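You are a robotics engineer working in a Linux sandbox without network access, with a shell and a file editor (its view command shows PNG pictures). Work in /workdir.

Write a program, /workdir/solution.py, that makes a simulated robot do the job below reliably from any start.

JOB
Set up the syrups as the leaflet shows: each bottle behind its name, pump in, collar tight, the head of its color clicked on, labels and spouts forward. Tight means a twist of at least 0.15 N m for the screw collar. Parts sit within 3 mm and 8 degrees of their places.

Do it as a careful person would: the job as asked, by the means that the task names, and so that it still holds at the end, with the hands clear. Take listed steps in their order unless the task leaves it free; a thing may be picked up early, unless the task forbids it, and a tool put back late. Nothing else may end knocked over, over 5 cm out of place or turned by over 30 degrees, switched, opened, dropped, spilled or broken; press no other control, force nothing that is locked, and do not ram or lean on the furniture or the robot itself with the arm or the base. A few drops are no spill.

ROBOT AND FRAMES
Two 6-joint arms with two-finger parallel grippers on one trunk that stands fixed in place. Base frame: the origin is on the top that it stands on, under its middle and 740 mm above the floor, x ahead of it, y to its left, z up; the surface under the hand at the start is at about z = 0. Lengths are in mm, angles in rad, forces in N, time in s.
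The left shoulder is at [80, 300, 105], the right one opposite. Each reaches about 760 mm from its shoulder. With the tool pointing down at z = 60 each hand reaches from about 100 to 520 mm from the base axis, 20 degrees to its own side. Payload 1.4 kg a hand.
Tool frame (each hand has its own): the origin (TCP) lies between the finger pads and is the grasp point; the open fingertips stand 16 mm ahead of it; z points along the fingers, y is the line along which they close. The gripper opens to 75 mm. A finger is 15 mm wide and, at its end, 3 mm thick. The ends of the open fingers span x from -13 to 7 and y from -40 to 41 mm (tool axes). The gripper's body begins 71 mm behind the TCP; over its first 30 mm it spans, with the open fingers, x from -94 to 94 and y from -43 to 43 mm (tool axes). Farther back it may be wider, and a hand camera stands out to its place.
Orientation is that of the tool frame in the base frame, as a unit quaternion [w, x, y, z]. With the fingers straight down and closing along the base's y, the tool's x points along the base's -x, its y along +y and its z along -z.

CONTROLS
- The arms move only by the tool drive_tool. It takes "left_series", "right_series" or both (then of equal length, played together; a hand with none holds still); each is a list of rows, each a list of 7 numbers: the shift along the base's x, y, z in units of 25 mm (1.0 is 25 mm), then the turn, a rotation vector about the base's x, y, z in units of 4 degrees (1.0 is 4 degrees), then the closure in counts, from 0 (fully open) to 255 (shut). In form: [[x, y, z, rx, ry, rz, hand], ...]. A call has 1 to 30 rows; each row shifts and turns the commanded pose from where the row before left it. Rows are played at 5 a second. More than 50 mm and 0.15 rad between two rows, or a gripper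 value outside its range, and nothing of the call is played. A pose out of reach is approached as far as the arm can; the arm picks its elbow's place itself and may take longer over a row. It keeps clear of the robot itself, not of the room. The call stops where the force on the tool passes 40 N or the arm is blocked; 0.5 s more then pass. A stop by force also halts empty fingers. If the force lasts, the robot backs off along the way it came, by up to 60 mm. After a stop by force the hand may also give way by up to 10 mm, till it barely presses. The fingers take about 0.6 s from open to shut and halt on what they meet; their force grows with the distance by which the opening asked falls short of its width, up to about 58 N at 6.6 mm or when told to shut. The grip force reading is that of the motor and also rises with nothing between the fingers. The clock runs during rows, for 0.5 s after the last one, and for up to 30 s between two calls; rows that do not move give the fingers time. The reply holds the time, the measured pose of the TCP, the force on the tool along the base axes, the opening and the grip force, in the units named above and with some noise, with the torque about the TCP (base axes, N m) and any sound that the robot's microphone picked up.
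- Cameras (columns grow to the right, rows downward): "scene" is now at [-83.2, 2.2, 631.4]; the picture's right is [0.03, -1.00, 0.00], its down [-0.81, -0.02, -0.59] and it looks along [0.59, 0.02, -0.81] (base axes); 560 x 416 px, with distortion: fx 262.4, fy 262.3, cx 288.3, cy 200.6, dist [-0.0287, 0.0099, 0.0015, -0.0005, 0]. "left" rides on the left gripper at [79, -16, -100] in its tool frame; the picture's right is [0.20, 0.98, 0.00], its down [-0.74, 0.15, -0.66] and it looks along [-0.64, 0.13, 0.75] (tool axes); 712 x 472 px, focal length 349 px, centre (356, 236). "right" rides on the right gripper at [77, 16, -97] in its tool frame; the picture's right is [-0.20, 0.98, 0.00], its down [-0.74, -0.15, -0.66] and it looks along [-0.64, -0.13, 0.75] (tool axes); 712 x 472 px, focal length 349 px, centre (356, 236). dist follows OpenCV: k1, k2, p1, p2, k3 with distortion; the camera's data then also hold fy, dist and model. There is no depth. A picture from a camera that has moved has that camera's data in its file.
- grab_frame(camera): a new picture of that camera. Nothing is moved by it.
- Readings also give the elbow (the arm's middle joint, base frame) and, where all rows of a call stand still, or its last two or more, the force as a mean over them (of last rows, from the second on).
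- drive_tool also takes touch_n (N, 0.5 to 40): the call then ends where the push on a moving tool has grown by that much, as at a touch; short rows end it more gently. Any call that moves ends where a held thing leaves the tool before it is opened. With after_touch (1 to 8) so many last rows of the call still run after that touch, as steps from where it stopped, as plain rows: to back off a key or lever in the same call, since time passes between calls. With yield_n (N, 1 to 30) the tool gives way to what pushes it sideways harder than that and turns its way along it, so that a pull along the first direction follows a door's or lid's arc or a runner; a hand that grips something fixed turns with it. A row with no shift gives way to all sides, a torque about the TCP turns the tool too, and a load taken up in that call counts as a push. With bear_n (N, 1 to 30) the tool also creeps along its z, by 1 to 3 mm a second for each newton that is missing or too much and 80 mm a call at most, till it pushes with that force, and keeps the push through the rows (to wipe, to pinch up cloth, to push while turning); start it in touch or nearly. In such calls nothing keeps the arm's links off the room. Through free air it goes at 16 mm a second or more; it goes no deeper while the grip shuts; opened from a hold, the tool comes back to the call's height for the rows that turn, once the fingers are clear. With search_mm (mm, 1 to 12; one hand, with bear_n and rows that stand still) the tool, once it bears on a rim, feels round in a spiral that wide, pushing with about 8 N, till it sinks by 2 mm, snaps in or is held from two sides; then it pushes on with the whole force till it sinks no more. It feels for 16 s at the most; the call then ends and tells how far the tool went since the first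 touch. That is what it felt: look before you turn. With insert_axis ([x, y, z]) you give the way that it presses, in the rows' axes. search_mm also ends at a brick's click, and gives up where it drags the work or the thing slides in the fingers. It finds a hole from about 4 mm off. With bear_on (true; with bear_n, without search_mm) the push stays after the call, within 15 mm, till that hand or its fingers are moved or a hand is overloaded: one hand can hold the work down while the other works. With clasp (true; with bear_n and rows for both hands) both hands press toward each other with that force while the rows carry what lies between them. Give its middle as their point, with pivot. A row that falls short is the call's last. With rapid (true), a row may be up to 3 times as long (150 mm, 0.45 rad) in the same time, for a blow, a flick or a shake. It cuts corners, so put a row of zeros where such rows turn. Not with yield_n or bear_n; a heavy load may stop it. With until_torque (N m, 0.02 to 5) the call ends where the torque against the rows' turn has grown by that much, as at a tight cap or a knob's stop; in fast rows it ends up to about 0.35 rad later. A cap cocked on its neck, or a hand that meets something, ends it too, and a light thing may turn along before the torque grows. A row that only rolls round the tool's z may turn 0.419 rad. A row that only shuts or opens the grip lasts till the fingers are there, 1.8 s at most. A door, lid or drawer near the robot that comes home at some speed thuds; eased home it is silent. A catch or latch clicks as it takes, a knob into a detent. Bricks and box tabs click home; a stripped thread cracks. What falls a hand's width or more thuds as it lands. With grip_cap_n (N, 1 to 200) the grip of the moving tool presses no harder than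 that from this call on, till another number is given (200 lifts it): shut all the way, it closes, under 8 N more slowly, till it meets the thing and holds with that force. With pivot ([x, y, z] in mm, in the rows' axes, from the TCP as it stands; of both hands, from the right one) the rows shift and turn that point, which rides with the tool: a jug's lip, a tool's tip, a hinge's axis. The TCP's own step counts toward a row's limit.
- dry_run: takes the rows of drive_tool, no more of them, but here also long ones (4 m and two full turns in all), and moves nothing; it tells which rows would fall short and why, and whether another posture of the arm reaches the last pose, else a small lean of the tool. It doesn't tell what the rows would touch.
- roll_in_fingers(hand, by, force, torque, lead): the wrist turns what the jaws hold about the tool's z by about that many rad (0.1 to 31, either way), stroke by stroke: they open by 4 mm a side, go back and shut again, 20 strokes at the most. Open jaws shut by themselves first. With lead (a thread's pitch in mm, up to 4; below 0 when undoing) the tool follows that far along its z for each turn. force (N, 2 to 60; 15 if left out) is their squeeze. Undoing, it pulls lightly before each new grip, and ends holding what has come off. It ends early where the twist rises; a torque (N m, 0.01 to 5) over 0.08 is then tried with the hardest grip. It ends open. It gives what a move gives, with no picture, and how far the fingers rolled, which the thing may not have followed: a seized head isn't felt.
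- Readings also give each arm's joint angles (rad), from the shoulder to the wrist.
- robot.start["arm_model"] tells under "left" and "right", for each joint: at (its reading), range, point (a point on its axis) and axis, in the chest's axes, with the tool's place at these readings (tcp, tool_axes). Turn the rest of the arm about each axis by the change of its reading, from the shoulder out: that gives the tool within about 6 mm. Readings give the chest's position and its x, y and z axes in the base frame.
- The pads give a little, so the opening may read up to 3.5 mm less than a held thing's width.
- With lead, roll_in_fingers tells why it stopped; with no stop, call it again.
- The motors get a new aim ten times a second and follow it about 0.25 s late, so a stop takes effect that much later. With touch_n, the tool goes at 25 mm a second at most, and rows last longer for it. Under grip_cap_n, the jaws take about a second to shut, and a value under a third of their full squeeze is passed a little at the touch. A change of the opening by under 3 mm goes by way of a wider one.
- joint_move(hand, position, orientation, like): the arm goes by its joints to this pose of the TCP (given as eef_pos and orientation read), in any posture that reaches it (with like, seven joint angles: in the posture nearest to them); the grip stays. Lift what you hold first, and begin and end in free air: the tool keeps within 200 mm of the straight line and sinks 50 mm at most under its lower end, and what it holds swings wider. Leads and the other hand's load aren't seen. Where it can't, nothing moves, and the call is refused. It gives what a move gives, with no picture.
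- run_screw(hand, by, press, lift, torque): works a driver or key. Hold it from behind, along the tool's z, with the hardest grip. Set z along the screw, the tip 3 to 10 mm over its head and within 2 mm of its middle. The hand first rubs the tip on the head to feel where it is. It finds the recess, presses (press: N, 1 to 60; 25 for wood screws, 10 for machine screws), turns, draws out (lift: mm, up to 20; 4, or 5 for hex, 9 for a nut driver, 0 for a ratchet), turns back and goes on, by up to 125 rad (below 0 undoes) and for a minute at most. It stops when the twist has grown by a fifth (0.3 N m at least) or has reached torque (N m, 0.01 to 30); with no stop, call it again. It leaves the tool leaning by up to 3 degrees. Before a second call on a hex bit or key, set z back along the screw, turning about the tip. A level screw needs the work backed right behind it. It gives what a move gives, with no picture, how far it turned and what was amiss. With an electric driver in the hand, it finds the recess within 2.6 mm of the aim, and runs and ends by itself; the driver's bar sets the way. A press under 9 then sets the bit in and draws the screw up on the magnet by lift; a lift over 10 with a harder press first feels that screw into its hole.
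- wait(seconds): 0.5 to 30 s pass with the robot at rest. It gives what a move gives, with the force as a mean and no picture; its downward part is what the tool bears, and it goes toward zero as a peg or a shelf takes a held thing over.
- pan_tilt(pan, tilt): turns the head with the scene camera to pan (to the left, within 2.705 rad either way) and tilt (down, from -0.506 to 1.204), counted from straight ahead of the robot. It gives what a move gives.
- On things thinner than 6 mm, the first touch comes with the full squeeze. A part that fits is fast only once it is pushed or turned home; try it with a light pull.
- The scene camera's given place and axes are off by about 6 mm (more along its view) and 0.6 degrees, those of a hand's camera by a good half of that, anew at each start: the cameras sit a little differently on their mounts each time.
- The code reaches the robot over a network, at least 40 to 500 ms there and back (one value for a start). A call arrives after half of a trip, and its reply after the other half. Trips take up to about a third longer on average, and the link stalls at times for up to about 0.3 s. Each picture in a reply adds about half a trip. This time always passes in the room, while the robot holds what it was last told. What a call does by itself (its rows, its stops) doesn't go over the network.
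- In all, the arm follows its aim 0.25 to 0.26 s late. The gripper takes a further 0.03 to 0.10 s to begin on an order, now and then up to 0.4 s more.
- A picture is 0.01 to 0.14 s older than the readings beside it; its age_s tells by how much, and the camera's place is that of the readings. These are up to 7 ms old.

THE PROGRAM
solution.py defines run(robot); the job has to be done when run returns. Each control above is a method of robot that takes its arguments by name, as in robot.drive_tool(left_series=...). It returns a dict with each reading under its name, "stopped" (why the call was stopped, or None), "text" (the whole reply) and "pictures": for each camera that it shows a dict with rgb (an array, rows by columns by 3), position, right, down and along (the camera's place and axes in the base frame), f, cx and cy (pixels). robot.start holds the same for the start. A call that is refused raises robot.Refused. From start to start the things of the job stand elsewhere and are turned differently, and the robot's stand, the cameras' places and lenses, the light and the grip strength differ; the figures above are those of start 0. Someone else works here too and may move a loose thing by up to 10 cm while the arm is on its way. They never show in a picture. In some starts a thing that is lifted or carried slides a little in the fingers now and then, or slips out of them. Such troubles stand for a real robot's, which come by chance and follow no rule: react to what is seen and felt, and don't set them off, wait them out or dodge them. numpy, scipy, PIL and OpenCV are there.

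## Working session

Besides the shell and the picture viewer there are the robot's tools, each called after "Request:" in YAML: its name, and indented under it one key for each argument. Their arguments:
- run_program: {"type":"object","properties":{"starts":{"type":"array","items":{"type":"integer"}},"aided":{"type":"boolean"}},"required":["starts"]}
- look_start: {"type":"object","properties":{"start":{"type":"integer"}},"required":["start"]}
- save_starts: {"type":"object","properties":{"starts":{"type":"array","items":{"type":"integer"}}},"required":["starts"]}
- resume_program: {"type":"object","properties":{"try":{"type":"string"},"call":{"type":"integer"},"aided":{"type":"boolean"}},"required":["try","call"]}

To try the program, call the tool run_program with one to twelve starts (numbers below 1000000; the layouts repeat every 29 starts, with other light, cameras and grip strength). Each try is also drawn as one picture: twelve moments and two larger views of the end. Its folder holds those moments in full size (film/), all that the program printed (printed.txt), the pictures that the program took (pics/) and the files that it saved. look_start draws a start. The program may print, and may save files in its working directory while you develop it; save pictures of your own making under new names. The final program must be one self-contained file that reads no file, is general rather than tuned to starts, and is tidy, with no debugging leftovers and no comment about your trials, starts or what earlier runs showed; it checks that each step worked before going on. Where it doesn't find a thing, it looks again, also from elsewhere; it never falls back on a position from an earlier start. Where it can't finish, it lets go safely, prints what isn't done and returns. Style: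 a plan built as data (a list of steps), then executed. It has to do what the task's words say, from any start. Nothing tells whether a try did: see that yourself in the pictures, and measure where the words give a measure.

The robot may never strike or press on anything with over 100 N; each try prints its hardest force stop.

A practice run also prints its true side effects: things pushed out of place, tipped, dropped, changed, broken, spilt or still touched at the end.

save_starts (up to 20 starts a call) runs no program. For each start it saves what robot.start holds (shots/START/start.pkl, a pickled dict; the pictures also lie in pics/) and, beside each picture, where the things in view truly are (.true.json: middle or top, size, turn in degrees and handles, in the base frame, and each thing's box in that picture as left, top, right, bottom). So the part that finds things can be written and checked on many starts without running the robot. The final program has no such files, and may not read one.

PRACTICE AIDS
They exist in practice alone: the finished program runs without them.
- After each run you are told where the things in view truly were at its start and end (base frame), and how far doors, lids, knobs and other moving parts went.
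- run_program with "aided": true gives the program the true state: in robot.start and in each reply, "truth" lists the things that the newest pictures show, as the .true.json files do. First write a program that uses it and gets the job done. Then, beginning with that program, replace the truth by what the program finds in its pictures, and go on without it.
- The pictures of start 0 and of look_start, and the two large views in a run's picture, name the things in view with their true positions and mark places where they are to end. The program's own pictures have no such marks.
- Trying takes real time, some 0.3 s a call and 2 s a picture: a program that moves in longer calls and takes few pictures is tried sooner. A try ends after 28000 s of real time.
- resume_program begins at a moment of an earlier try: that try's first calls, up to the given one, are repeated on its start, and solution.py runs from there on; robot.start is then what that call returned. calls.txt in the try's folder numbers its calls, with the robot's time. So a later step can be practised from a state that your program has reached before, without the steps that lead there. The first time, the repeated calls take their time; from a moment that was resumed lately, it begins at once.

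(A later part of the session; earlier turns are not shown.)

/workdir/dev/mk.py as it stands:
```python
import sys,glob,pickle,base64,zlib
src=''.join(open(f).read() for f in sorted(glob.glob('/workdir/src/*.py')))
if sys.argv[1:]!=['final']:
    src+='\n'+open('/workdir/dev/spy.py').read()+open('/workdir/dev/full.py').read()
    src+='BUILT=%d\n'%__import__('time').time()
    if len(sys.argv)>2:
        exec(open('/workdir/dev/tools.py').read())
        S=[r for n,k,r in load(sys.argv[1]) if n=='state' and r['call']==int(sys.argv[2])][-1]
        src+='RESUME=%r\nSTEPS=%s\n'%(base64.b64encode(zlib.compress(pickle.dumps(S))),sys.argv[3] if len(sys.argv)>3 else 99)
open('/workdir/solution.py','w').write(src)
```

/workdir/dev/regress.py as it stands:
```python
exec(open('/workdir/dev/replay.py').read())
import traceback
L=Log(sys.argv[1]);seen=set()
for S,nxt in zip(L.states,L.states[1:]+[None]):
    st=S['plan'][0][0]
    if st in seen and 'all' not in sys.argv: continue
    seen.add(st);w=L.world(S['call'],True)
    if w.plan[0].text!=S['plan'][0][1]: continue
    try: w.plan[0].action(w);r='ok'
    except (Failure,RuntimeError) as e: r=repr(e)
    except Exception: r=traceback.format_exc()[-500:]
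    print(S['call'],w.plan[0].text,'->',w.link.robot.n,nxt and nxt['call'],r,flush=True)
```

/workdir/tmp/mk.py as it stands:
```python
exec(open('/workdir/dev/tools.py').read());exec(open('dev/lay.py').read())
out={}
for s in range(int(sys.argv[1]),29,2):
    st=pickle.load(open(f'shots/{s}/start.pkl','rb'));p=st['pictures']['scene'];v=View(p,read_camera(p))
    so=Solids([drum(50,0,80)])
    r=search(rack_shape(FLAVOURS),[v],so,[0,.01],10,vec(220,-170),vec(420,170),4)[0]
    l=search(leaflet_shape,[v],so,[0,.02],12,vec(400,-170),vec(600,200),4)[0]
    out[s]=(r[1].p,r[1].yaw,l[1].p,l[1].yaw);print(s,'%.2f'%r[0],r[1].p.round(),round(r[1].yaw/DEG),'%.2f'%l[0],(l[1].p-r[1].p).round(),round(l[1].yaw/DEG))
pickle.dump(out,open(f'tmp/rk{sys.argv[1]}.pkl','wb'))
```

```bash
cd /workdir; cat src/55_things.py; cat dev/mock2.py dev/extra2.py dev/mockall.sh
```

```text
# ------------------------------------------------------------------ things

LEAFLET_LEAN = np.arctan2(LEAFLET_DEPTH, LEAFLET_HEIGHT)
BLOCKS = {
    "bottle": [drum(BOTTLE_RADIUS, 0, 120), drum(21, 120, 133), drum(NECK_RADIUS, 133, BOTTLE_HEIGHT)],
    "pump": [drum(3, 0, 78), drum(9, 78, PUMP_FLANGE), drum(13, PUMP_FLANGE, PUMP_FLANGE + 2),
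             drum(7, PUMP_FLANGE, PUMP_BOSS), drum(4, PUMP_BOSS, PUMP_LENGTH)],
    "collar": [drum(COLLAR_RADIUS, 0, COLLAR_HEIGHT)],
    "head": [drum(HEAD_RADIUS, 0, HEAD_HEIGHT), box((-SPOUT_LENGTH, -10), (-3.5, 3.5), (15, 22)),
             box((-SPOUT_LENGTH, -33), (-3.5, 3.5), (11, 15))],
    "rack": [box((BOARD_FRONT, BOARD_BACK), (-BOARD_HALF, BOARD_HALF), (0, BOARD_TOP)),
             Block(Pose(vec(-42, 0, 23), rot_y(45 * DEG)), vec(4, 158, 14))]
    + [drum(CUP_RADIUS + 1, BOARD_TOP, CUP_RIM, *cup_offset(slot)[:2]) for slot in range(4)],
    "stand": [box((-TRAY_HALF, TRAY_HALF), (-STAND_HALF, STAND_HALF), (0, 5)),
              box((-SHELF_HALF, SHELF_HALF), (-STAND_HALF, STAND_HALF), (STAND_TOP - 5, STAND_TOP))]
    + [box((-SHELF_HALF, SHELF_HALF), (y - 3, y + 3), (0, STAND_TOP)) for y in (-107.5, 107.5)],
    "leaflet": [Block(Pose(vec(LEAFLET_DEPTH / 2 + 5, 0, LEAFLET_HEIGHT / 2), rot_y(LEAFLET_LEAN)),
                      vec(8, LEAFLET_HALF, np.hypot(LEAFLET_DEPTH, LEAFLET_HEIGHT) / 2)),
                box((0, 195), (-LEAFLET_HALF, LEAFLET_HALF), (0, 5))],
}
LYING = 85.3    # the lean of a pump or a head on its side, in degrees
# How a toppled thing may lie; a pump also with either end on the rack, a head also with its spout raised.
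TOPPLED = {"pump": [leaning(100, 11, LYING), leaning(100, 33, 72), leaning(100, 17, 95)],
           "bottle": [leaning(70, BOTTLE_RADIUS, 90)], "collar": [leaning(10, COLLAR_RADIUS, 90)],
           "head": [leaning(12, 12, 180)] + [leaning(12, 11.6, LYING, roll) for roll in (103, -103, 68, -68)]}


@dataclass(frozen=True)
class Site:
    """A place for a thing: in a host's frame or, without a host, on the table."""
    host: object
    local: Pose

    @property
    def pose(self):
        return self.host.pose @ self.local if self.host else self.local

    def turned(self, angle):
        return Site(self.host, self.local.swung(angle, self.local.p))


def cup_site(rack, slot):
    return Site(rack, Pose(cup_offset(slot) + CUP_FLOOR * UP))


def hole_site(stand, hole):
    return Site(stand, standing(0, (1.5 - hole) * PUMP_SPACING, STAND_TOP - PUMP_FLANGE))


def seat_site(bottle, kind):
    """Where a part goes on a bottle in the rack, facing forward."""
    height = {"pump": PUMP_SEAT, "collar": COLLAR_LOOSE, "head": HEAD_SEAT}[kind]
    return Site(bottle, standing(0, 0, height, -bottle.local.yaw))


class Thing:
    """A thing on the table, or in a host that takes it along: another thing or a hand."""

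    def __init__(self, kind, shape, flavour=""):
        self.kind, self.shape, self.flavour = kind, shape, flavour
        self.has_corners, self.long = kind not in ("bottle", "pump", "collar"), kind in ("bottle", "pump")
        self.host, self.local = None, standing(0, 0)
        self.moves = 0          # how often it has been found moved since it was seen closely
        self.names = ()         # of a rack: the flavours on its tags
        self.sealed = False     # of a bottle: whether its collar is tight
        self.screwed = 0.0      # of a collar: how far it has been turned
        self.balked = False     # of a held thing: whether it would not go into its place as it is held

    def __str__(self):
        return f"{self.flavour} {self.kind}".strip()

    @property
    def site(self):
        return Site(self.host, self.local)

    @site.setter
    def site(self, site):
        self.host, self.local = site.host, site.local

    @property
    def pose(self):
        return self.site.pose

    @pose.setter
    def pose(self, pose):
        self.local = self.host.pose.inverse() @ pose if self.host else pose

    @property
    def toppled(self):
        return self.host is None and self.pose.lean > 45 * DEG

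    def hand_to(self, host):
        pose = self.pose
        self.host = host
        self.pose = pose

    def rides_on(self, host):
        return self.host is host or isinstance(self.host, Thing) and self.host.rides_on(host)

    def blocks(self, pose=None):
        pose = pose or self.pose
        return [block.placed(pose) for block in BLOCKS[self.kind]]


# ----------------------------------------------------------------- finding

TABLE_LOW, TABLE_HIGH = vec(70, -630), vec(700, 630)
SURE = 0.33     # the share of a shape's edges that has to show


def region_round(thing, within):
    return (thing.pose.p[:2] - within, thing.pose.p[:2] + within) if within else (TABLE_LOW, TABLE_HIGH)


def outline_of(thing):
    """A thing's shape; of a bottle or a head, just the part that looks the same from all sides."""
    plain = {"bottle": sleeve_shape, "head": head_body_shape}
    return plain[thing.kind](thing.flavour) if thing.kind in plain else thing.shape


def nearest_views(views, shape, pose, count):
    """The views that show most of a shape, and from closest."""
    def worth(view):
        points = drawn_edges(view, shape, pose)[0]
        return view.shows(view.project(points)).mean() / norm(points.mean(0) - view.camera.p)

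    worths = np.array([worth(view) for view in views])
    return [views[k] for k in np.argsort(-worths)[:count] if worths[k] > 0]


def presence(shape, pose, views, solids):
    """How well a shape's edges show at a pose (0 to 1), and how much of it the views hold in all."""
    total = np.sum([edge_evidence(v, shape, pose, 2.5, solids.hide) for v in views] + [[[0], [0]]], 0)
    return total[0, 0] / (total[1, 0] + 0.15), total[1, 0]


def likeness(shape, pose, views, solids):
    """The share of a shape's outline in sight that has the right colour inside, whatever lies behind it."""
    values = []
    for view in views:
        points, pixels, across, looks = drawn_edges(view, shape, pose)
        inner = pixels - across * np.maximum(2.5 * view.focal[0] / norm(points - view.camera.p), 2.0)[:, None]
        seen = view.shows(inner) & ~solids.hide(view, points)
        for look in set(looks[seen]) - {"any", "ridge"}:
            values += list(view.sample(look.split()[0], inner[seen & (looks == look)]))
    return sum(values) / (len(values) + 3)


def best_along(shape, pose, views, solids, low, high):
    """A long shape fits in part at many places along its length. Gives the one where it fits best."""
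    shifts = np.outer(np.clip(np.arange(-300, 301, 3), low[1] - pose.p[1], high[1] - pose.p[1]), pose.R[:, 1])
    met, seen = np.sum([edge_evidence(view, shape, pose, 3, solids.hide, shifts) for view in views], 0)
    return pose.shifted(shifts[(met - 0.3 * seen).argmax()])


def search(shape, views, solids, yaws=(0.0,), step=6.0, low=TABLE_LOW, high=TABLE_HIGH, rise=0.0, sway=0.0):
    """Where a shape stands on the table: (presence, pose) of each likely place, the best first.

    rise and sway: how far its height (mm) and its lean (degrees) may be off."""
    side = 18
    shifts = step * (np.mgrid[:side, :side, :1].reshape(3, -1).T - (side / 2, side / 2, 0))
    tiles = [np.arange(a, b, side * step) + side * step / 2 for a, b in zip(low, high)]
    guesses = []
    for x, y in itertools.product(*tiles):
        places = vec(x, y, 0) + shifts
        free = (solids.distance(places + 12 * UP) > 8) & (places[:, :2] <= high).all(1)
        worths = np.array([v.shows(v.project(places + 30 * UP)).mean() / norm(v.camera.p - (x, y, 0))
                           for v in views])
        near = [views[k] for k in np.argsort(-worths)[:6] if worths[k] > 0]
        for yaw in yaws if near else ():
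            met, seen = np.sum([edge_evidence(v, shape, standing(x, y, 0, yaw), 0.7 * step, solids.hide, shifts, True)
                                for v in near], 0)
            scores = free * met / (seen + 0.4)
            guesses += [(scores[k], standing(*places[k], yaw)) for k in np.argsort(-scores)[:12]]
    tried, found = [], []

    def examine(guess):
        tried.append(guess)
        near = nearest_views(views, shape, guess, 6)
        if near:
            spread = (step, step, rise, sway, sway, 4 * (len(yaws) > 1))
            pose = fit_shape(shape, guess, spread, near, hidden=solids.hide).pose
            found.append((presence(shape, pose, near, solids)[0], pose))

    for score, guess in sorted(guesses, key=lambda entry: -entry[0]):
        if score > 0.2 and len(tried) < 10 and all(norm(guess.p - other.p) > 3 * step for other in tried):
            examine(guess)
    found.sort(key=lambda entry: -entry[0])
    for _, pose in found[:2 * (len(yaws) > 1)]:
        examine(best_along(shape, pose, views, solids, low, high))
    found.sort(key=lambda entry: -entry[0])
    return [(score, pose) for k, (score, pose) in enumerate(found)
            if all(norm((pose.p - other.p)[:2]) > 22 for _, other in found[:k])]


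def centred_views(thing, views, solids):
    """Copies of the views that show a thing, their cameras moved so that it shows just where it is taken to be."""
    shape, centred = outline_of(thing), []
    for view in nearest_views(views, shape, thing.pose, 6):
        seen = fit_shape(shape, thing.pose, (3, 3, 3, 0, 0, 0), [view], hidden=solids.hide).pose
        if presence(shape, seen, [view], solids)[0] > 0.25:
            centred.append(copy(view))
            centred[-1].camera = view.camera.shifted(thing.pose.p - seen.p)
    return centred


def spout_yaw(head, views, solids):
    """A head's yaw from where its spout stands out from its body, and the doubt left."""
    yaws, spout = head.pose.yaw + np.arange(0, 360, 4) * DEG, spout_shape(head.flavour)
    body = Solids(head.blocks()[:1])

    def unclear(view, points):
        eye = SimpleNamespace(camera=view.camera, arms=view.arms[:0])
        return solids.hide(view, points) | body.hide(eye, 2 * points - view.camera.p)

    met, seen = np.sum([[edge_evidence(view, spout, standing(*head.pose.p, yaw), 2.5, unclear) for yaw in yaws]
                        for view in views], 0)[..., 0].T
    scores = met - 0.25 * seen
    guess = standing(*head.pose.p, yaws[scores.argmax()])
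    yaw = fit_shape(head.shape, guess, (0.5, 0.5, 0.5, 0, 0, 5), views, (5, 3, 2), solids.hide).pose.yaw
    return yaw, abs(wrap(yaws[scores >= scores.max() - 0.05] - yaw)).max()


def label_yaw(bottle, views, solids):
    """A bottle's yaw from where its sleeve shows and where the label covers it, and the doubt left."""
    angles = np.arange(360) * DEG
    around = np.array([toward(a) for a in angles])
    votes = np.zeros(360)
    for view in views:
        rings = bottle.pose(np.outer((91, 78, 64, 52), UP))[:, None] + BOTTLE_RADIUS * around
        pixels = view.project(rings)
        sleeve = view.sample(bottle.flavour, pixels)
        seen = view.shows(pixels) & ~solids.hide(view, rings.reshape(-1, 3)).reshape(4, -1)
        to_eye = view.camera.p - rings[2]
        weight = ramp((unit(to_eye) * around).sum(1), 0.2, 0.7) * (200 / norm(to_eye)) ** 2
        votes += weight * seen[0] * (seen[1:] * (sleeve[0] * (1 - sleeve[1:]) - sleeve[1:])).mean(0)
    covered = abs(wrap(angles[:, None] + np.pi - angles)) < LABEL_HALF
    scores = covered @ votes
    likely = angles[scores >= scores.max() - max(0.8 * abs(votes).max(), 1e-6)]
    yaw = np.angle(np.exp(1j * likely).sum())
    return yaw, abs(wrap(likely - yaw)).max()


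def right_way_round(pose, expected, views):
    """A pose in which a collar shows, end for end if need be: its top has a small hole, its foot a wide one."""
    middles = 0.75 * np.mgrid[-2:3, -2:3, :1].reshape(3, -1, 1).T
    around = np.array([[toward(a)] for a in np.arange(0, 360, 10) * DEG])

    def ring(view, height, radius):
        inner, outer = (view.sample("smooth", view.project(pose(middles + height * UP + r * around)))
                        for r in (radius - 1.2, radius + 1.2))
        return np.percentile(norm(inner - outer) / (norm(outer) + 10), 30, axis=0).max()

    votes = 0.08 * pose.R[:, 2] @ expected.R[:, 2]
    for view in views:
        end = unit(view.camera.p - pose(10 * UP)) @ pose.R[:, 2]
        if view.tool and 0.25 < abs(end) < 0.93:
            height = COLLAR_HEIGHT * (end > 0)
            votes += np.sign(end) * (ring(view, height, 7.2) - ring(view, height, 14.2))
    return pose if votes >= 0 else pose @ leaning(10, 10, 180)


def tag_names(rack, views):
    """The flavours on the rack's tags, from left to right."""
    x, z = np.mean([TAG_FOOT, TAG_TOP], 0)
    spots = rack([[cup_offset(slot) + (x + d, y, z + d) for y in range(-30, 31, 10) for d in (-6, 6)]
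                  for slot in range(4)])
    seen = {name: sum((v.sample(name, v.project(spots)) * v.shows(v.project(spots))).sum(1) for v in views)
            for name in FLAVOURS}
    return max(itertools.permutations(FLAVOURS),
               key=lambda names: sum(seen[name][slot] for slot, name in enumerate(names)))


def whole_rack(pose, views, solids):
    """The rack's pose, moved by whole cups to where most of it shows with four different tags."""
    def shown(pose):
        return np.prod(presence(rack_shape(tag_names(pose, views)), pose, views, solids))

    return max((pose @ standing(0, cups * CUP_SPACING) for cups in range(-3, 4)), key=shown)


src=open('/workdir/dev/mock.py').read().split("if __name__")[0].replace("t=time.time();run(fake)","return fake;run(fake)")
exec(src)
import io,contextlib
def settle(t):
    p=t.pose;c=p((100 if t.kind=='pump' else 11)*UP);b=bearing(p.R[:,2]);l=p.lean/DEG
    lo,hi={'collar':(55,120),'head':(30,125),'pump':(-1,999)}[t.kind]
    if l<lo: t.pose=standing(*c[:2],0,p.yaw)
    elif l>hi: t.pose=standing(*c[:2],0,p.yaw+np.pi)@leaning(*(10,10) if t.kind=='collar' else (12,12),180)
    else: t.pose=max((standing(*c[:2],0,b)@r for r in TOPPLED[t.kind]),key=lambda q:np.trace(q.R.T@p.R))
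    return l
def case(n,kind,k):
    rnd=np.random.default_rng(n*100+k);log=[];buf=io.StringIO();t0=time.time()
    with contextlib.redirect_stdout(buf):
        fake=mock(n);w=World(fake);w.survey();rack=w.the('rack')
        World.hunt=lambda w,t:log.append('lean%.0f'%settle(t))
        for i,b in enumerate(w.every('bottle')):
            b.site=cup_site(rack,FLAVOURS.index(b.flavour))
            for kk in ('pump','collar','head'):
                if kk==kind: break
                w.every(kk)[i].site=seat_site(b,kk)
        t=w.every(kind)[1];b=w.the('bottle',t.flavour or FLAVOURS[rnd.integers(4)])
        w.things=[x for x in w.things if x.kind!=kind or x is t or kind=='head']
        R=TOPPLED[kind]+[leaning(10,10,180)]*(kind=='collar');r=R[k%len(R)]
        while True:
            t.site=Site(None,standing(rnd.uniform(130,400),rnd.uniform(-300,250),0,rnd.uniform(-3.14,3.14))@r)
            if w.solids([t]).distance(outline_spheres(t.blocks())[:,:3]).min()>0: break
        p0=t.pose;take1=take
        def tk(w,a,t,h): log.append('%s%.0f/%.0f'%(a.hand[0],tilt_against(h)/DEG,h.p[2]));take1(w,a,t,h)
        globals()['take']=tk
        tr=attempt(add_part,w,b,kind,t.flavour)
    print(n,kind,k,p0.p.round()[:2],'lean %.0f dir %.0f'%(p0.lean/DEG,bearing(p0.R[:,2])/DEG),'behind'*bool(rack.pose.inverse()(p0.p)[0]>0),*log,tr or 'OK','%.0fs'%(time.time()-t0),flush=True)
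for n in map(int,sys.argv[1:]):
    for kind in ('pump','collar','head'):
        for k in range(3): case(n,kind,k)

plan0,run1=make_plan,run
def run(robot):
    global make_plan
    k=int(abs(robot.start['pictures']['scene']['position'][0])*100);rnd=np.random.default_rng(k);fl=FLAVOURS[k%4];D={}
    def drop(w,kind,i):
        t=D[kind,i]=w.every(kind)[i];s=grasp_strains(w,t,t.site);b=w.the('bottle',fl)
        far=Site(None,w.the('rack').pose@standing(-100,rnd.uniform(-120,120),150 if kind=='pump' else 190))
        c,a,h=best_transfer('collar' if kind=='head' else kind,s,grasp_strains(w,t,far,False));A=w.arms[a]
        take(w,A,t,h);w.park(w.other(A))
        for hd in rnd.permutation(HEADINGS):
            tool=tool_pose(far.pose.p+GRIPS[kind].height*UP,hd,tilt_against(h)+(0 if kind=='pump' else rnd.uniform(40,80)*DEG))
            if w.space(A).strain([tool],10)<9 and w.fly(A,tool,300): break
        A.open(GRIPS[kind].width+22);A.shut(45);raise Failure('dropped on purpose')
    def fix(w,kind,i):
        t=D[kind,i]
        if t not in w.things: return print('The thing is lost')
        if kind=='pump': bring(w,[t],seat_site(w.the('bottle',fl),'pump'))
        else:
            pick_up(w,t)
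            if kind=='collar' and t.host is None:
                s=grasp_strains(w,t,t.site);c,a,h=best_transfer(kind,s,s);come_near(w,w.arms[a],t.pose@h,57);confirm(w,t,[w.look(w.arms[a])])
        print('RESULT',t,true_(t))
    def make_plan():
        P=[s for s in plan0() if fl in s.text][:1]
        for j,(kind,i) in enumerate([('pump',1),('collar',0),('head',1),('collar',2),('head',3)]):
            P+=[Step(20+2*j,'drop %s %d'%(kind,i),partial(drop,kind=kind,i=i),tries=TRIES-1,needed=False),Step(21+2*j,'fix %s %d'%(kind,i),partial(fix,kind=kind,i=i),tries=TRIES-3)]
        return P
    run1(robot)
#!/bin/bash
cd /workdir; printf '%s\n' "$@" | xargs -P2 -I{} sh -c 'OMP_NUM_THREADS=1 python -u dev/mock.py {} > tmp/mock/{}.txt 2>&1'
for n in "$@"; do grep -h -E "Could|ROUTE|Error" tmp/mock/$n.txt | head -4 | sed 's/  */ /g' | cut -c1-190; echo "$(grep -h START tmp/mock/$n.txt) takes $(grep -c ' take ' tmp/mock/$n.txt) noaim $(grep -c 'aim .* False' tmp/mock/$n.txt) strokes $(grep -o 'stroke -[0-9]*' tmp/mock/$n.txt | cut -d- -f2 | xargs)"; done
```

```bash
cd /workdir; python dev/mk.py; (time OMP_NUM_THREADS=1 python dev/regress.py 025_start116) 2>&1 | tail -20
```

```text
63 stand the lavender bottle behind its name -> 104 104 ok
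233 turn the lavender label forward -> 252 252 ok
264 put a pump into the lavender bottle -> 322 322 ok
504 slip a collar over the lavender pump -> 551 551 ok
686 screw the lavender collar tight -> 739 739 ok
945 bring the lavender label back to the front -> 949 949 ok
974 click the lavender head on -> 1018 1018 ok
1173 see that the lavender spout and label face forward -> 1181 1181 ok

real	0m39.412s
user	0m38.688s
sys	0m0.620s
```

```bash
cd /workdir; cat src/60_world.py
```

```text
# ------------------------------------------------------------------- world

SAFE_HEIGHT = 235.0
UNSEEN = [box((100, 900), (-900, 900), (0, 180)), box((480, 900), (-900, 900), (0, 280))]
THINGS_IN_ALL = 19
CROSSING = 40.0     # how far a hand may pass the other one toward that one's side
# Poses of the left hand above everything, mirrored for the right one:
# bearing and distance from the arm's base, tilt, and heading counted from that bearing.
REST = (65, 270, 0, 0)
SURVEY = ((40, 390, 0, -85), (55, 220, 0, -105), (30, 170, 0, 0), (5, 200, 0, 80), (-50, 230, 0, 105),
          (-52, 400, 0, 75), (-48, 400, 28, 30), (-40, 420, 58, 10), (-62, 380, 0, -75),
          (-15, 340, 0, -90), (0, 340, 48, -20), (-60, 330, 62, 45), (-50, 150, 0, -10), (-10, 160, 0, -10))
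# For the search: the grid's step, and the yaws to try in degrees.
SEARCHES = {"bottle": (7, [0]), "collar": (6, [0]), "head": (6, [0]), "rack": (10, range(-24, 25, 4)),
            "stand": (10, range(-50, 51, 5)), "leaflet": (12, range(-18, 19, 3))}


class World:
    """The arms and what is known of the things round them."""

    def __init__(self, robot):
        self.link = Link(robot)
        self.arms = [Arm(self.link, hand) for hand in ("left", "right")]
        self.things = []
        self.fixed = [drum(50, 0, 80), drum(35, 80, 300, -30), box((-400, -35), (-90, 90), (0, 700))]
        for arm in self.arms:
            x, y, _ = arm.model.base
            self.fixed += [box((x - 40, x + 40), (y - 103, y + 103), (0, 62)), drum(55, 0, 130, x, y),
                           box((-900, 900), sorted((700 * arm.side, 900 * arm.side)), (0, 900))]
        self.unseen = UNSEEN
        self.head_camera_error = Pose(np.zeros(3))
        self.open_views = {}

    def other(self, arm):
        return self.arms[arm is self.arms[0]]

    def every(self, kind):
        return [thing for thing in self.things if thing.kind == kind]

    def the(self, kind, flavour=""):
        for thing in self.every(kind):
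            if thing.flavour == flavour:
                return thing
        raise Failure(f"the {flavour} {kind} was not found".replace("  ", " "))

    def part_of(self, host, kind=None):
        return next((t for t in self.things if t.host is host and kind in (None, t.kind)), None)

    def with_riders(self, thing):
        return [thing] + [t for t in self.things if t.rides_on(thing)]

    def solids(self, without=(), more=()):
        blocks = [block for thing in self.things if thing not in without for block in thing.blocks()]
        return Solids(self.fixed + self.unseen + blocks + list(more))

    def space(self, arm):
        """The room for an arm as it is now, with what it holds."""
        held = self.part_of(arm)
        space = partial(Space, arm.model, self.solids([held]), self.other(arm).spheres(), arm.opening)
        if held is None:
            return space()
        return space(held.blocks(held.local), held.pose.lean + 8 * DEG if held.kind == "bottle" else np.pi)

    def workspace(self, arm, solids, opening, load=()):
        """The room for a hand among solids once the other one is at rest."""
        other = self.other(arm)
        return Space(arm.model, solids, other.spheres(self.high_pose(other, *REST)), opening, load)

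    # ---- moving about

    def fly(self, arm, pose, effort=2500):
        """Take a hand to a pose, the slower the closer it passes things. Gives whether there was a way."""
        space, goal = self.space(arm), arm.model.motors_for(pose)
        if joint_room(goal) < 0:
            return False
        if joint_distance(goal, arm.aimed) < 1:
            return True
        route = space.route(arm.aimed, goal, effort)
        if route is None:
            return False
        steps = np.clip([8 + 0.7 * space.gaps(q).min() for q in route], 8, 26 if self.part_of(arm) else 38)
        arm.follow([arm.model.tool(q) for q in route], steps, 2)
        if not arm.model.load:
            arm.trim_order()
        return True

    def travel(self, arm, pose, may_send_away=True):
        """Take a hand to a pose, sending the other one off if need be."""
        if may_send_away:
            self.make_room(arm, [pose], 8)
            if self.fly(arm, pose):
                return
            self.park(self.other(arm), False)
        if not self.fly(arm, pose):
            raise Failure(f"the {arm.hand} arm has no free way")

    def make_room(self, arm, poses, margin=20):
        """Send the other arm to rest if it is too near some poses, or if the two would cross."""
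        other = self.other(arm)
        crossed = arm.side * (other.pose.p - poses[0].p)[1] > CROSSING
        if crossed or arm_gaps(np.vstack([arm.spheres(pose) for pose in poses]), other.spheres()).min() < margin:
            self.park(other, False)

    def park(self, arm, may_send_away=True):
        bottle = self.part_of(arm, "bottle")
        rest = (45, 340, tilt_against(bottle.local.inverse()) / DEG, 0) if bottle else REST
        self.travel(arm, self.high_pose(arm, *rest) or self.high_pose(arm, *REST), may_send_away)

    @staticmethod
    def high_pose(arm, angle, distance, tilt, heading):
        point = arm.model.base * (1, 1, 0) + distance * toward(arm.side * angle * DEG) + SAFE_HEIGHT * UP
        return leaned_to_reach(arm.model, tool_pose(point, arm.side * (angle + heading) * DEG, tilt * DEG))

    # ---- looking

    def look(self, arm):
        view = arm.look()
        view.arms = np.vstack([self.other(arm).spheres(), arm.spheres()[-UPPER_ARM_SPHERES:]])
        return view

    def overview(self):
        picture = self.link.call("grab_frame", camera="scene")["pictures"]["scene"]
        view = View(picture, self.head_camera_error @ read_camera(picture))
        view.arms = np.vstack([arm.spheres() for arm in self.arms])
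        return view

    def aim_camera(self, arm, marks, subjects, liked, keep_off=()):
        """Take a hand to where its camera has some marks in plain sight.

        liked: the headings to look along; keep_off: spheres where the other arm will be."""
        if self.part_of(arm):
            return False
        template, mount, other_hand = self.open_views[arm], arm.model.mount(), self.other(arm).pose.p
        keep_off = np.vstack([np.reshape(keep_off, (-1, 4)), self.other(arm).spheres()])
        space = Space(arm.model, self.solids(), keep_off, FULL_OPENING)
        screens, middle = self.solids(subjects), marks.mean(0)
        poses = [arm.aim]
        for heading, tilt, distance, drop in itertools.product(
                range(-130, 131, 13), range(5, 96, 15), (190, 240, 310), (0, 30)):
            tool = tool_pose(middle, heading * DEG, tilt * DEG)
            poses.append(tool.shifted(-tool.R @ (mount.p + distance * unit(vec(drop - 10, 0, 0) - mount.p))))
        options = []
        for pose in poses:
            q, camera = arm.model.motors_for(pose), pose @ mount
            if joint_room(q) > 3 * DEG:
                framed = template.shows(template.project(marks, camera))
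                off = abs(wrap(bearing(middle - camera.p) - np.array(liked))).min()
                way = joint_distance(q, arm.aimed)
                cost = 1.5 * off ** 2 + norm(middle - camera.p) / 250 + way / 3000 + 0.1 * (way > 1)
                crossed = arm.side * (other_hand - pose.p)[1] > CROSSING
                options.append((cost + 4 * (1 - framed.mean()) + 2 * crossed, framed, pose))
        best = []
        for cost, framed, pose in sorted(options, key=lambda option: option[0]):
            if len(best) == 6 and cost >= best[-1][0]:
                break
            hidden = screens.hide(SimpleNamespace(camera=pose @ mount, arms=keep_off), marks)
            cost += 4 * (framed & hidden).mean() + 2 * space.strain([pose], 10)
            if cost < np.inf and (framed & ~hidden).mean() > 0.3:
                best = sorted(best + [(cost, pose)], key=lambda option: option[0])[:6]
        arm.open()
        return any(self.fly(arm, pose, 200) for _, pose in best[:1] + best[2::3])

    # ---- knowing where things are

    def survey(self):
        """Look at the whole table with both hands, calibrate them, and find everything."""
        for arm in self.arms:
            pose = arm.pose
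            arm.follow([leaned_to_reach(arm.model, pose.shifted(z * UP))
                        for z in np.linspace(0, SAFE_HEIGHT - pose.p[2], 5)[1:]], 25)
        self.link.call("pan_tilt", pan=0.0, tilt=0.95)
        views = self.tour()
        if attempt(self.find_all, views) or len(self.things) < THINGS_IN_ALL:
            self.things, self.unseen = [], UNSEEN
            self.find_all(views + self.tour(aside=11))
        back = max(thing.pose.p[0] + (200 if thing.kind == "leaflet" else 60) for thing in self.things)
        self.unseen = [box((back, 1200), (-900, 900), (0, 900))]
        if not self.every("leaflet"):
            self.unseen.append(box((110, 600), (-300, 300), (0, 280)).placed(self.the("rack").pose))
        view, origin = self.overview(), Pose(np.zeros(3))
        fit = fit_shape(joined_shape(self.things, origin), origin, (12, 12, 12, 1, 1, 1), [view],
                        (14, 12, 9, 6, 4, 3, 2), Solids(self.fixed).hide, Pose(view.camera.p))
        self.head_camera_error = fit.pose.inverse()

    def tour(self, aside=0):
        """Views from all round, taken by the empty hands so many degrees aside from the usual stops."""
        views, arms = [], [arm for arm in self.arms if not self.part_of(arm)]
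        for arm in arms[1:]:
            self.park(arm)
        for arm in arms:
            for angle, *stop in SURVEY:
                pose = self.high_pose(arm, angle + aside, *stop)
                if pose and self.fly(arm, pose, 600):
                    arm.open()
                    views.append(self.look(arm))
                    self.open_views[arm] = views[-1]
            self.park(arm, False)
        return views

    def find_all(self, views):
        def add(kind, shape, flavour="", count=1, rise=0.0):
            for pose in self.places_of(Thing(kind, shape, flavour), views, rise=rise)[:count]:
                self.things.append(Thing(kind, shape, flavour))
                self.things[-1].pose = pose

        calibration, self.unseen = Calibration([arm.model for arm in self.arms], views), []
        for name in FLAVOURS:
            add("bottle", bottle_shape(name), name, rise=10)
        add("rack", rack_shape(["colour"] * 4), rise=10)
        if not self.every("rack"):
            self.unseen = UNSEEN
        rack = self.the("rack")
        rack.pose = whole_rack(rack.pose, views, self.solids([rack]))
        rack.names = tag_names(rack.pose, views)
        rack.shape = rack_shape(rack.names)
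        calibration.anchor(self.things)
        add("leaflet", leaflet_shape)
        add("stand", stand_shape)
        add("collar", collar_shape, count=4)
        for name in FLAVOURS:
            add("head", head_shape(name), name)
        for thing in self.things:
            self.find_front(thing, views)
        calibration.anchor(self.things)
        for stand, hole in itertools.product(self.every("stand"), range(4)):
            self.things.append(Thing("pump", pump_shape))
            self.things[-1].site = hole_site(stand, hole)

    def places_of(self, thing, views, within=None, rise=0.0, least=SURE):
        """Where a thing may stand, the likeliest place first; within so many mm of where it was."""
        step, yaws = SEARCHES[thing.kind]
        found = search(outline_of(thing), views, self.solids(self.with_riders(thing)),
                       thing.pose.yaw + np.array(yaws) * DEG, step, *region_round(thing, within), rise)
        return [pose for score, pose in found if score > least]

    def lying_places(self, thing, rests, views, within):
        """Where a thing may lie on the table in any of some ways: (presence, pose) of each likely place."""
        shape, play = (partial(pump_shape, look="pale"), (3, 3)) if thing.kind == "pump" else (thing.shape, (1, 0))
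        solids, yaws = self.solids([thing]), np.arange(0, 360, 4 if thing.long else 12) * DEG
        for rest in rests:
            lying = joined_shape([SimpleNamespace(shape=shape, pose=rest)], standing(0, 0))
            for score, pose in search(lying, views, solids, yaws, 5, *region_round(thing, within), *play):
                outline = outline_spheres(thing.blocks(pose @ rest))[:, :3]
                if self.solids([thing] + self.every("head")).distance(outline).min() > -7:
                    yield score, pose @ rest

    def find_front(self, thing, views):
        """Find which way a head's spout or a bottle's label points. Gives the doubt left."""
        reader, solids = {"head": spout_yaw, "bottle": label_yaw}.get(thing.kind), self.solids([thing])
        views = centred_views(thing, views, solids) if reader and not thing.toppled else []
        if not views:
            return np.pi
        yaw, doubt = reader(thing, views, solids)
        thing.pose = thing.pose.swung(yaw - thing.pose.yaw, thing.pose.p)
        return doubt

    def sighted(self, things, views, spread=(3, 3, 1, 0, 0, 2), reaches=(9, 6, 4, 3, 2)):
        """The pose of the first of some things that sit together, as far as views show it; None if they are gone."""
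        first, solids = things[0], self.solids(things)
        shape = joined_shape(things, first.pose)
        spread = (*spread[:5], spread[5] * (first.has_corners or first.toppled))
        if presence(shape, first.pose, views, solids)[1] < 0.12:
            return first.pose
        fit = fit_shape(shape, first.pose, spread, views, reaches, solids.hide)
        plain = presence(shape, fit.pose, views, solids)[0] > 0.25
        return fit.pose if plain or fit.support > 0.38 and likeness(shape, fit.pose, views, solids) > 0.55 else None

    def take_stock(self, view):
        """Look for whatever is no longer where it should show in a view. Gives what has moved."""
        moved = []
        for thing in [t for t in self.things if t.host is None and t.kind in SEARCHES and not t.toppled]:
            solids = self.solids([thing])
            score, seen = presence(thing.shape, thing.pose, [view], solids)
            if seen < 0.4 or score > 0.45 or view.tool and norm(thing.pose.p - view.camera.p) > 450:
                continue
            nearby = fit_shape(thing.shape, thing.pose, (3, 3, 2, 0, 0, 0), [view], (5, 3, 2), solids.hide).pose
            if norm(nearby.p - thing.pose.p) < 7:
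                score = max(score, presence(thing.shape, nearby, [view], solids)[0])
            places = self.places_of(thing, [view], 125, least=max(0.42, score + 0.2)) if score < 0.4 else []
            shift = places[0].p - thing.pose.p if places else np.zeros(3)
            if norm(shift) > 12 and norm(np.cross(shift, unit(thing.pose.p - view.camera.p))) > 9:
                print(f"The {thing} has been moved.")
                thing.pose, thing.moves = places[0], thing.moves + 1
                moved.append(thing)
        return moved

    def follow_nudges(self, views):
        """Notice if the rack or the stand has been shifted a little, with all that is in it."""
        for base in self.every("rack") + self.every("stand"):
            group = self.with_riders(base)
            shape, solids = joined_shape(group, base.pose), self.solids(group)
            near = nearest_views(views, shape, base.pose, 4)
            score, seen = presence(shape, base.pose, near, solids)
            if seen > 0.45:
                pose = fit_shape(shape, base.pose, (8, 8, 0, 0, 0, 2), near, (9, 7, 5, 4, 3, 2), solids.hide).pose
                shift = norm(pose.p - base.pose.p) + 80 * abs(wrap(pose.yaw - base.pose.yaw))
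                if shift > 4.5 and presence(shape, pose, near, solids)[0] > max(0.28, score + 0.03):
                    print(f"The {base} has shifted.")
                    base.pose = pose

    def review(self):
        view = self.overview()
        moved = self.take_stock(view)
        self.follow_nudges([view])
        return moved

    def seats_for(self, thing):
        """The free sites in other things that can take a thing."""
        bottles = [bottle for bottle in self.every("bottle") if bottle.host in self.every("rack")]
        sites = []
        if thing.kind == "bottle":
            sites = [cup_site(rack, slot) for rack in self.every("rack") for slot in range(4)]
        elif thing.kind == "pump":
            sites = [hole_site(stand, hole) for stand in self.every("stand") for hole in range(4)]
            sites += [seat_site(bottle, "pump") for bottle in bottles]
        elif thing.kind in ("collar", "head"):
            sites = [seat_site(bottle, thing.kind) for bottle in bottles if self.part_of(bottle, "pump")]
        others = [other.pose.p for other in self.every(thing.kind) if other is not thing]
        return [site for site in sites if all(norm(site.pose.p - other) > 20 for other in others)]

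    def likeliest_site(self, thing, views, within):
        """Where a thing shows best, on the table or in another thing; or None."""
        shape, solids, options = outline_of(thing), self.solids(self.with_riders(thing)), []
        if thing.host and thing.kind != "pump" and self.sighted([thing], views):
            options.append((0.5, thing.site))
        for pose in self.places_of(thing, views, within) if thing.kind in SEARCHES else ():
            options.append((presence(shape, pose, views, solids)[0], Site(None, pose)))
        for score, pose in self.lying_places(thing, TOPPLED.get(thing.kind, ()), views, within):
            options.append((score - 0.06, Site(None, pose)))
        for site in self.seats_for(thing):
            screens = self.solids(self.with_riders(site.host) + [thing])
            near = nearest_views(views, thing.shape, site.pose, 4)
            if near and norm((site.pose.p - thing.pose.p)[:2]) < 60:
                pose = fit_shape(shape, site.pose, (2, 2, 3, 0, 0, 0), near, (7, 5, 3, 2), screens.hide).pose
                score = presence(shape, pose, near, screens)[0] + 0.08
                options.append((score, thing.site if norm(site.pose.p - thing.pose.p) < 8 and thing.host else site))
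        score, site = max(options, key=lambda option: option[0], default=(0, None))
        return site if score > SURE else None

    def look_round(self, thing):
        """Views of where a thing was and of the table round it."""
        foot = thing.pose.p * (1, 1, 0)
        marks = foot + np.array([80 * toward(a) + 20 * UP for a in range(6)] + [(0, 0, z) for z in (20, 100, 180)])
        views = [self.overview()]
        for arm in self.arms:
            self.aim_camera(arm, marks, [thing], [bearing(foot - arm.model.base)])
        return views + [self.look(arm) for arm in self.arms] + [self.overview()]

    def see_how_it_lies(self, thing, expected):
        """Look at a thing on the table from three sides, as it may have toppled. Gives whether it is there."""
        marks, views = outline_spheres(thing.blocks())[:, :3], []
        for arm in sorted(self.arms, key=lambda arm: abs(norm(marks.mean(0) - arm.model.base) - 330)):
            if len(views) < 2 and not self.part_of(arm):
                self.park(self.other(arm))
                views += [self.look(arm) for angle in (-55 * DEG, 0, 55 * DEG)
                          if self.aim_camera(arm, marks, [thing], [bearing(marks.mean(0) - arm.model.base) + angle])]
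        rests = TOPPLED[thing.kind] + [standing(0, 0)] * (thing.kind != "pump")
        score, pose = max(self.lying_places(thing, rests, views, 130 if thing.long else 45),
                          key=lambda place: place[0] + 0.04 * (place[1].lean < DEG), default=(0, None))
        if score > SURE:
            thing.pose = right_way_round(pose, expected, views) if thing.kind == "collar" else pose
            self.find_front(thing, views)
            for view in views:
                self.take_stock(view)
        return score > SURE or not views

    def hunt(self, thing):
        """Find a thing again that is not where it was, looking from ever more places."""
        views, expected, thing.moves = [], thing.pose, 0
        for look, within in ((partial(self.look_round, thing), 160), (self.tour, None)):
            views += look()
            self.follow_nudges(views)
            site = self.likeliest_site(thing, views, within)
            if site:
                thing.site = site
                self.find_front(thing, views)
                doubtful = thing.toppled or thing.host is None and thing.kind in ("collar", "head")
                if not doubtful or self.see_how_it_lies(thing, expected):
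                    return
        if not site:
            self.things = [t for t in self.things if t not in self.with_riders(thing)]
            raise Failure(f"the {thing} is nowhere to be seen")
```

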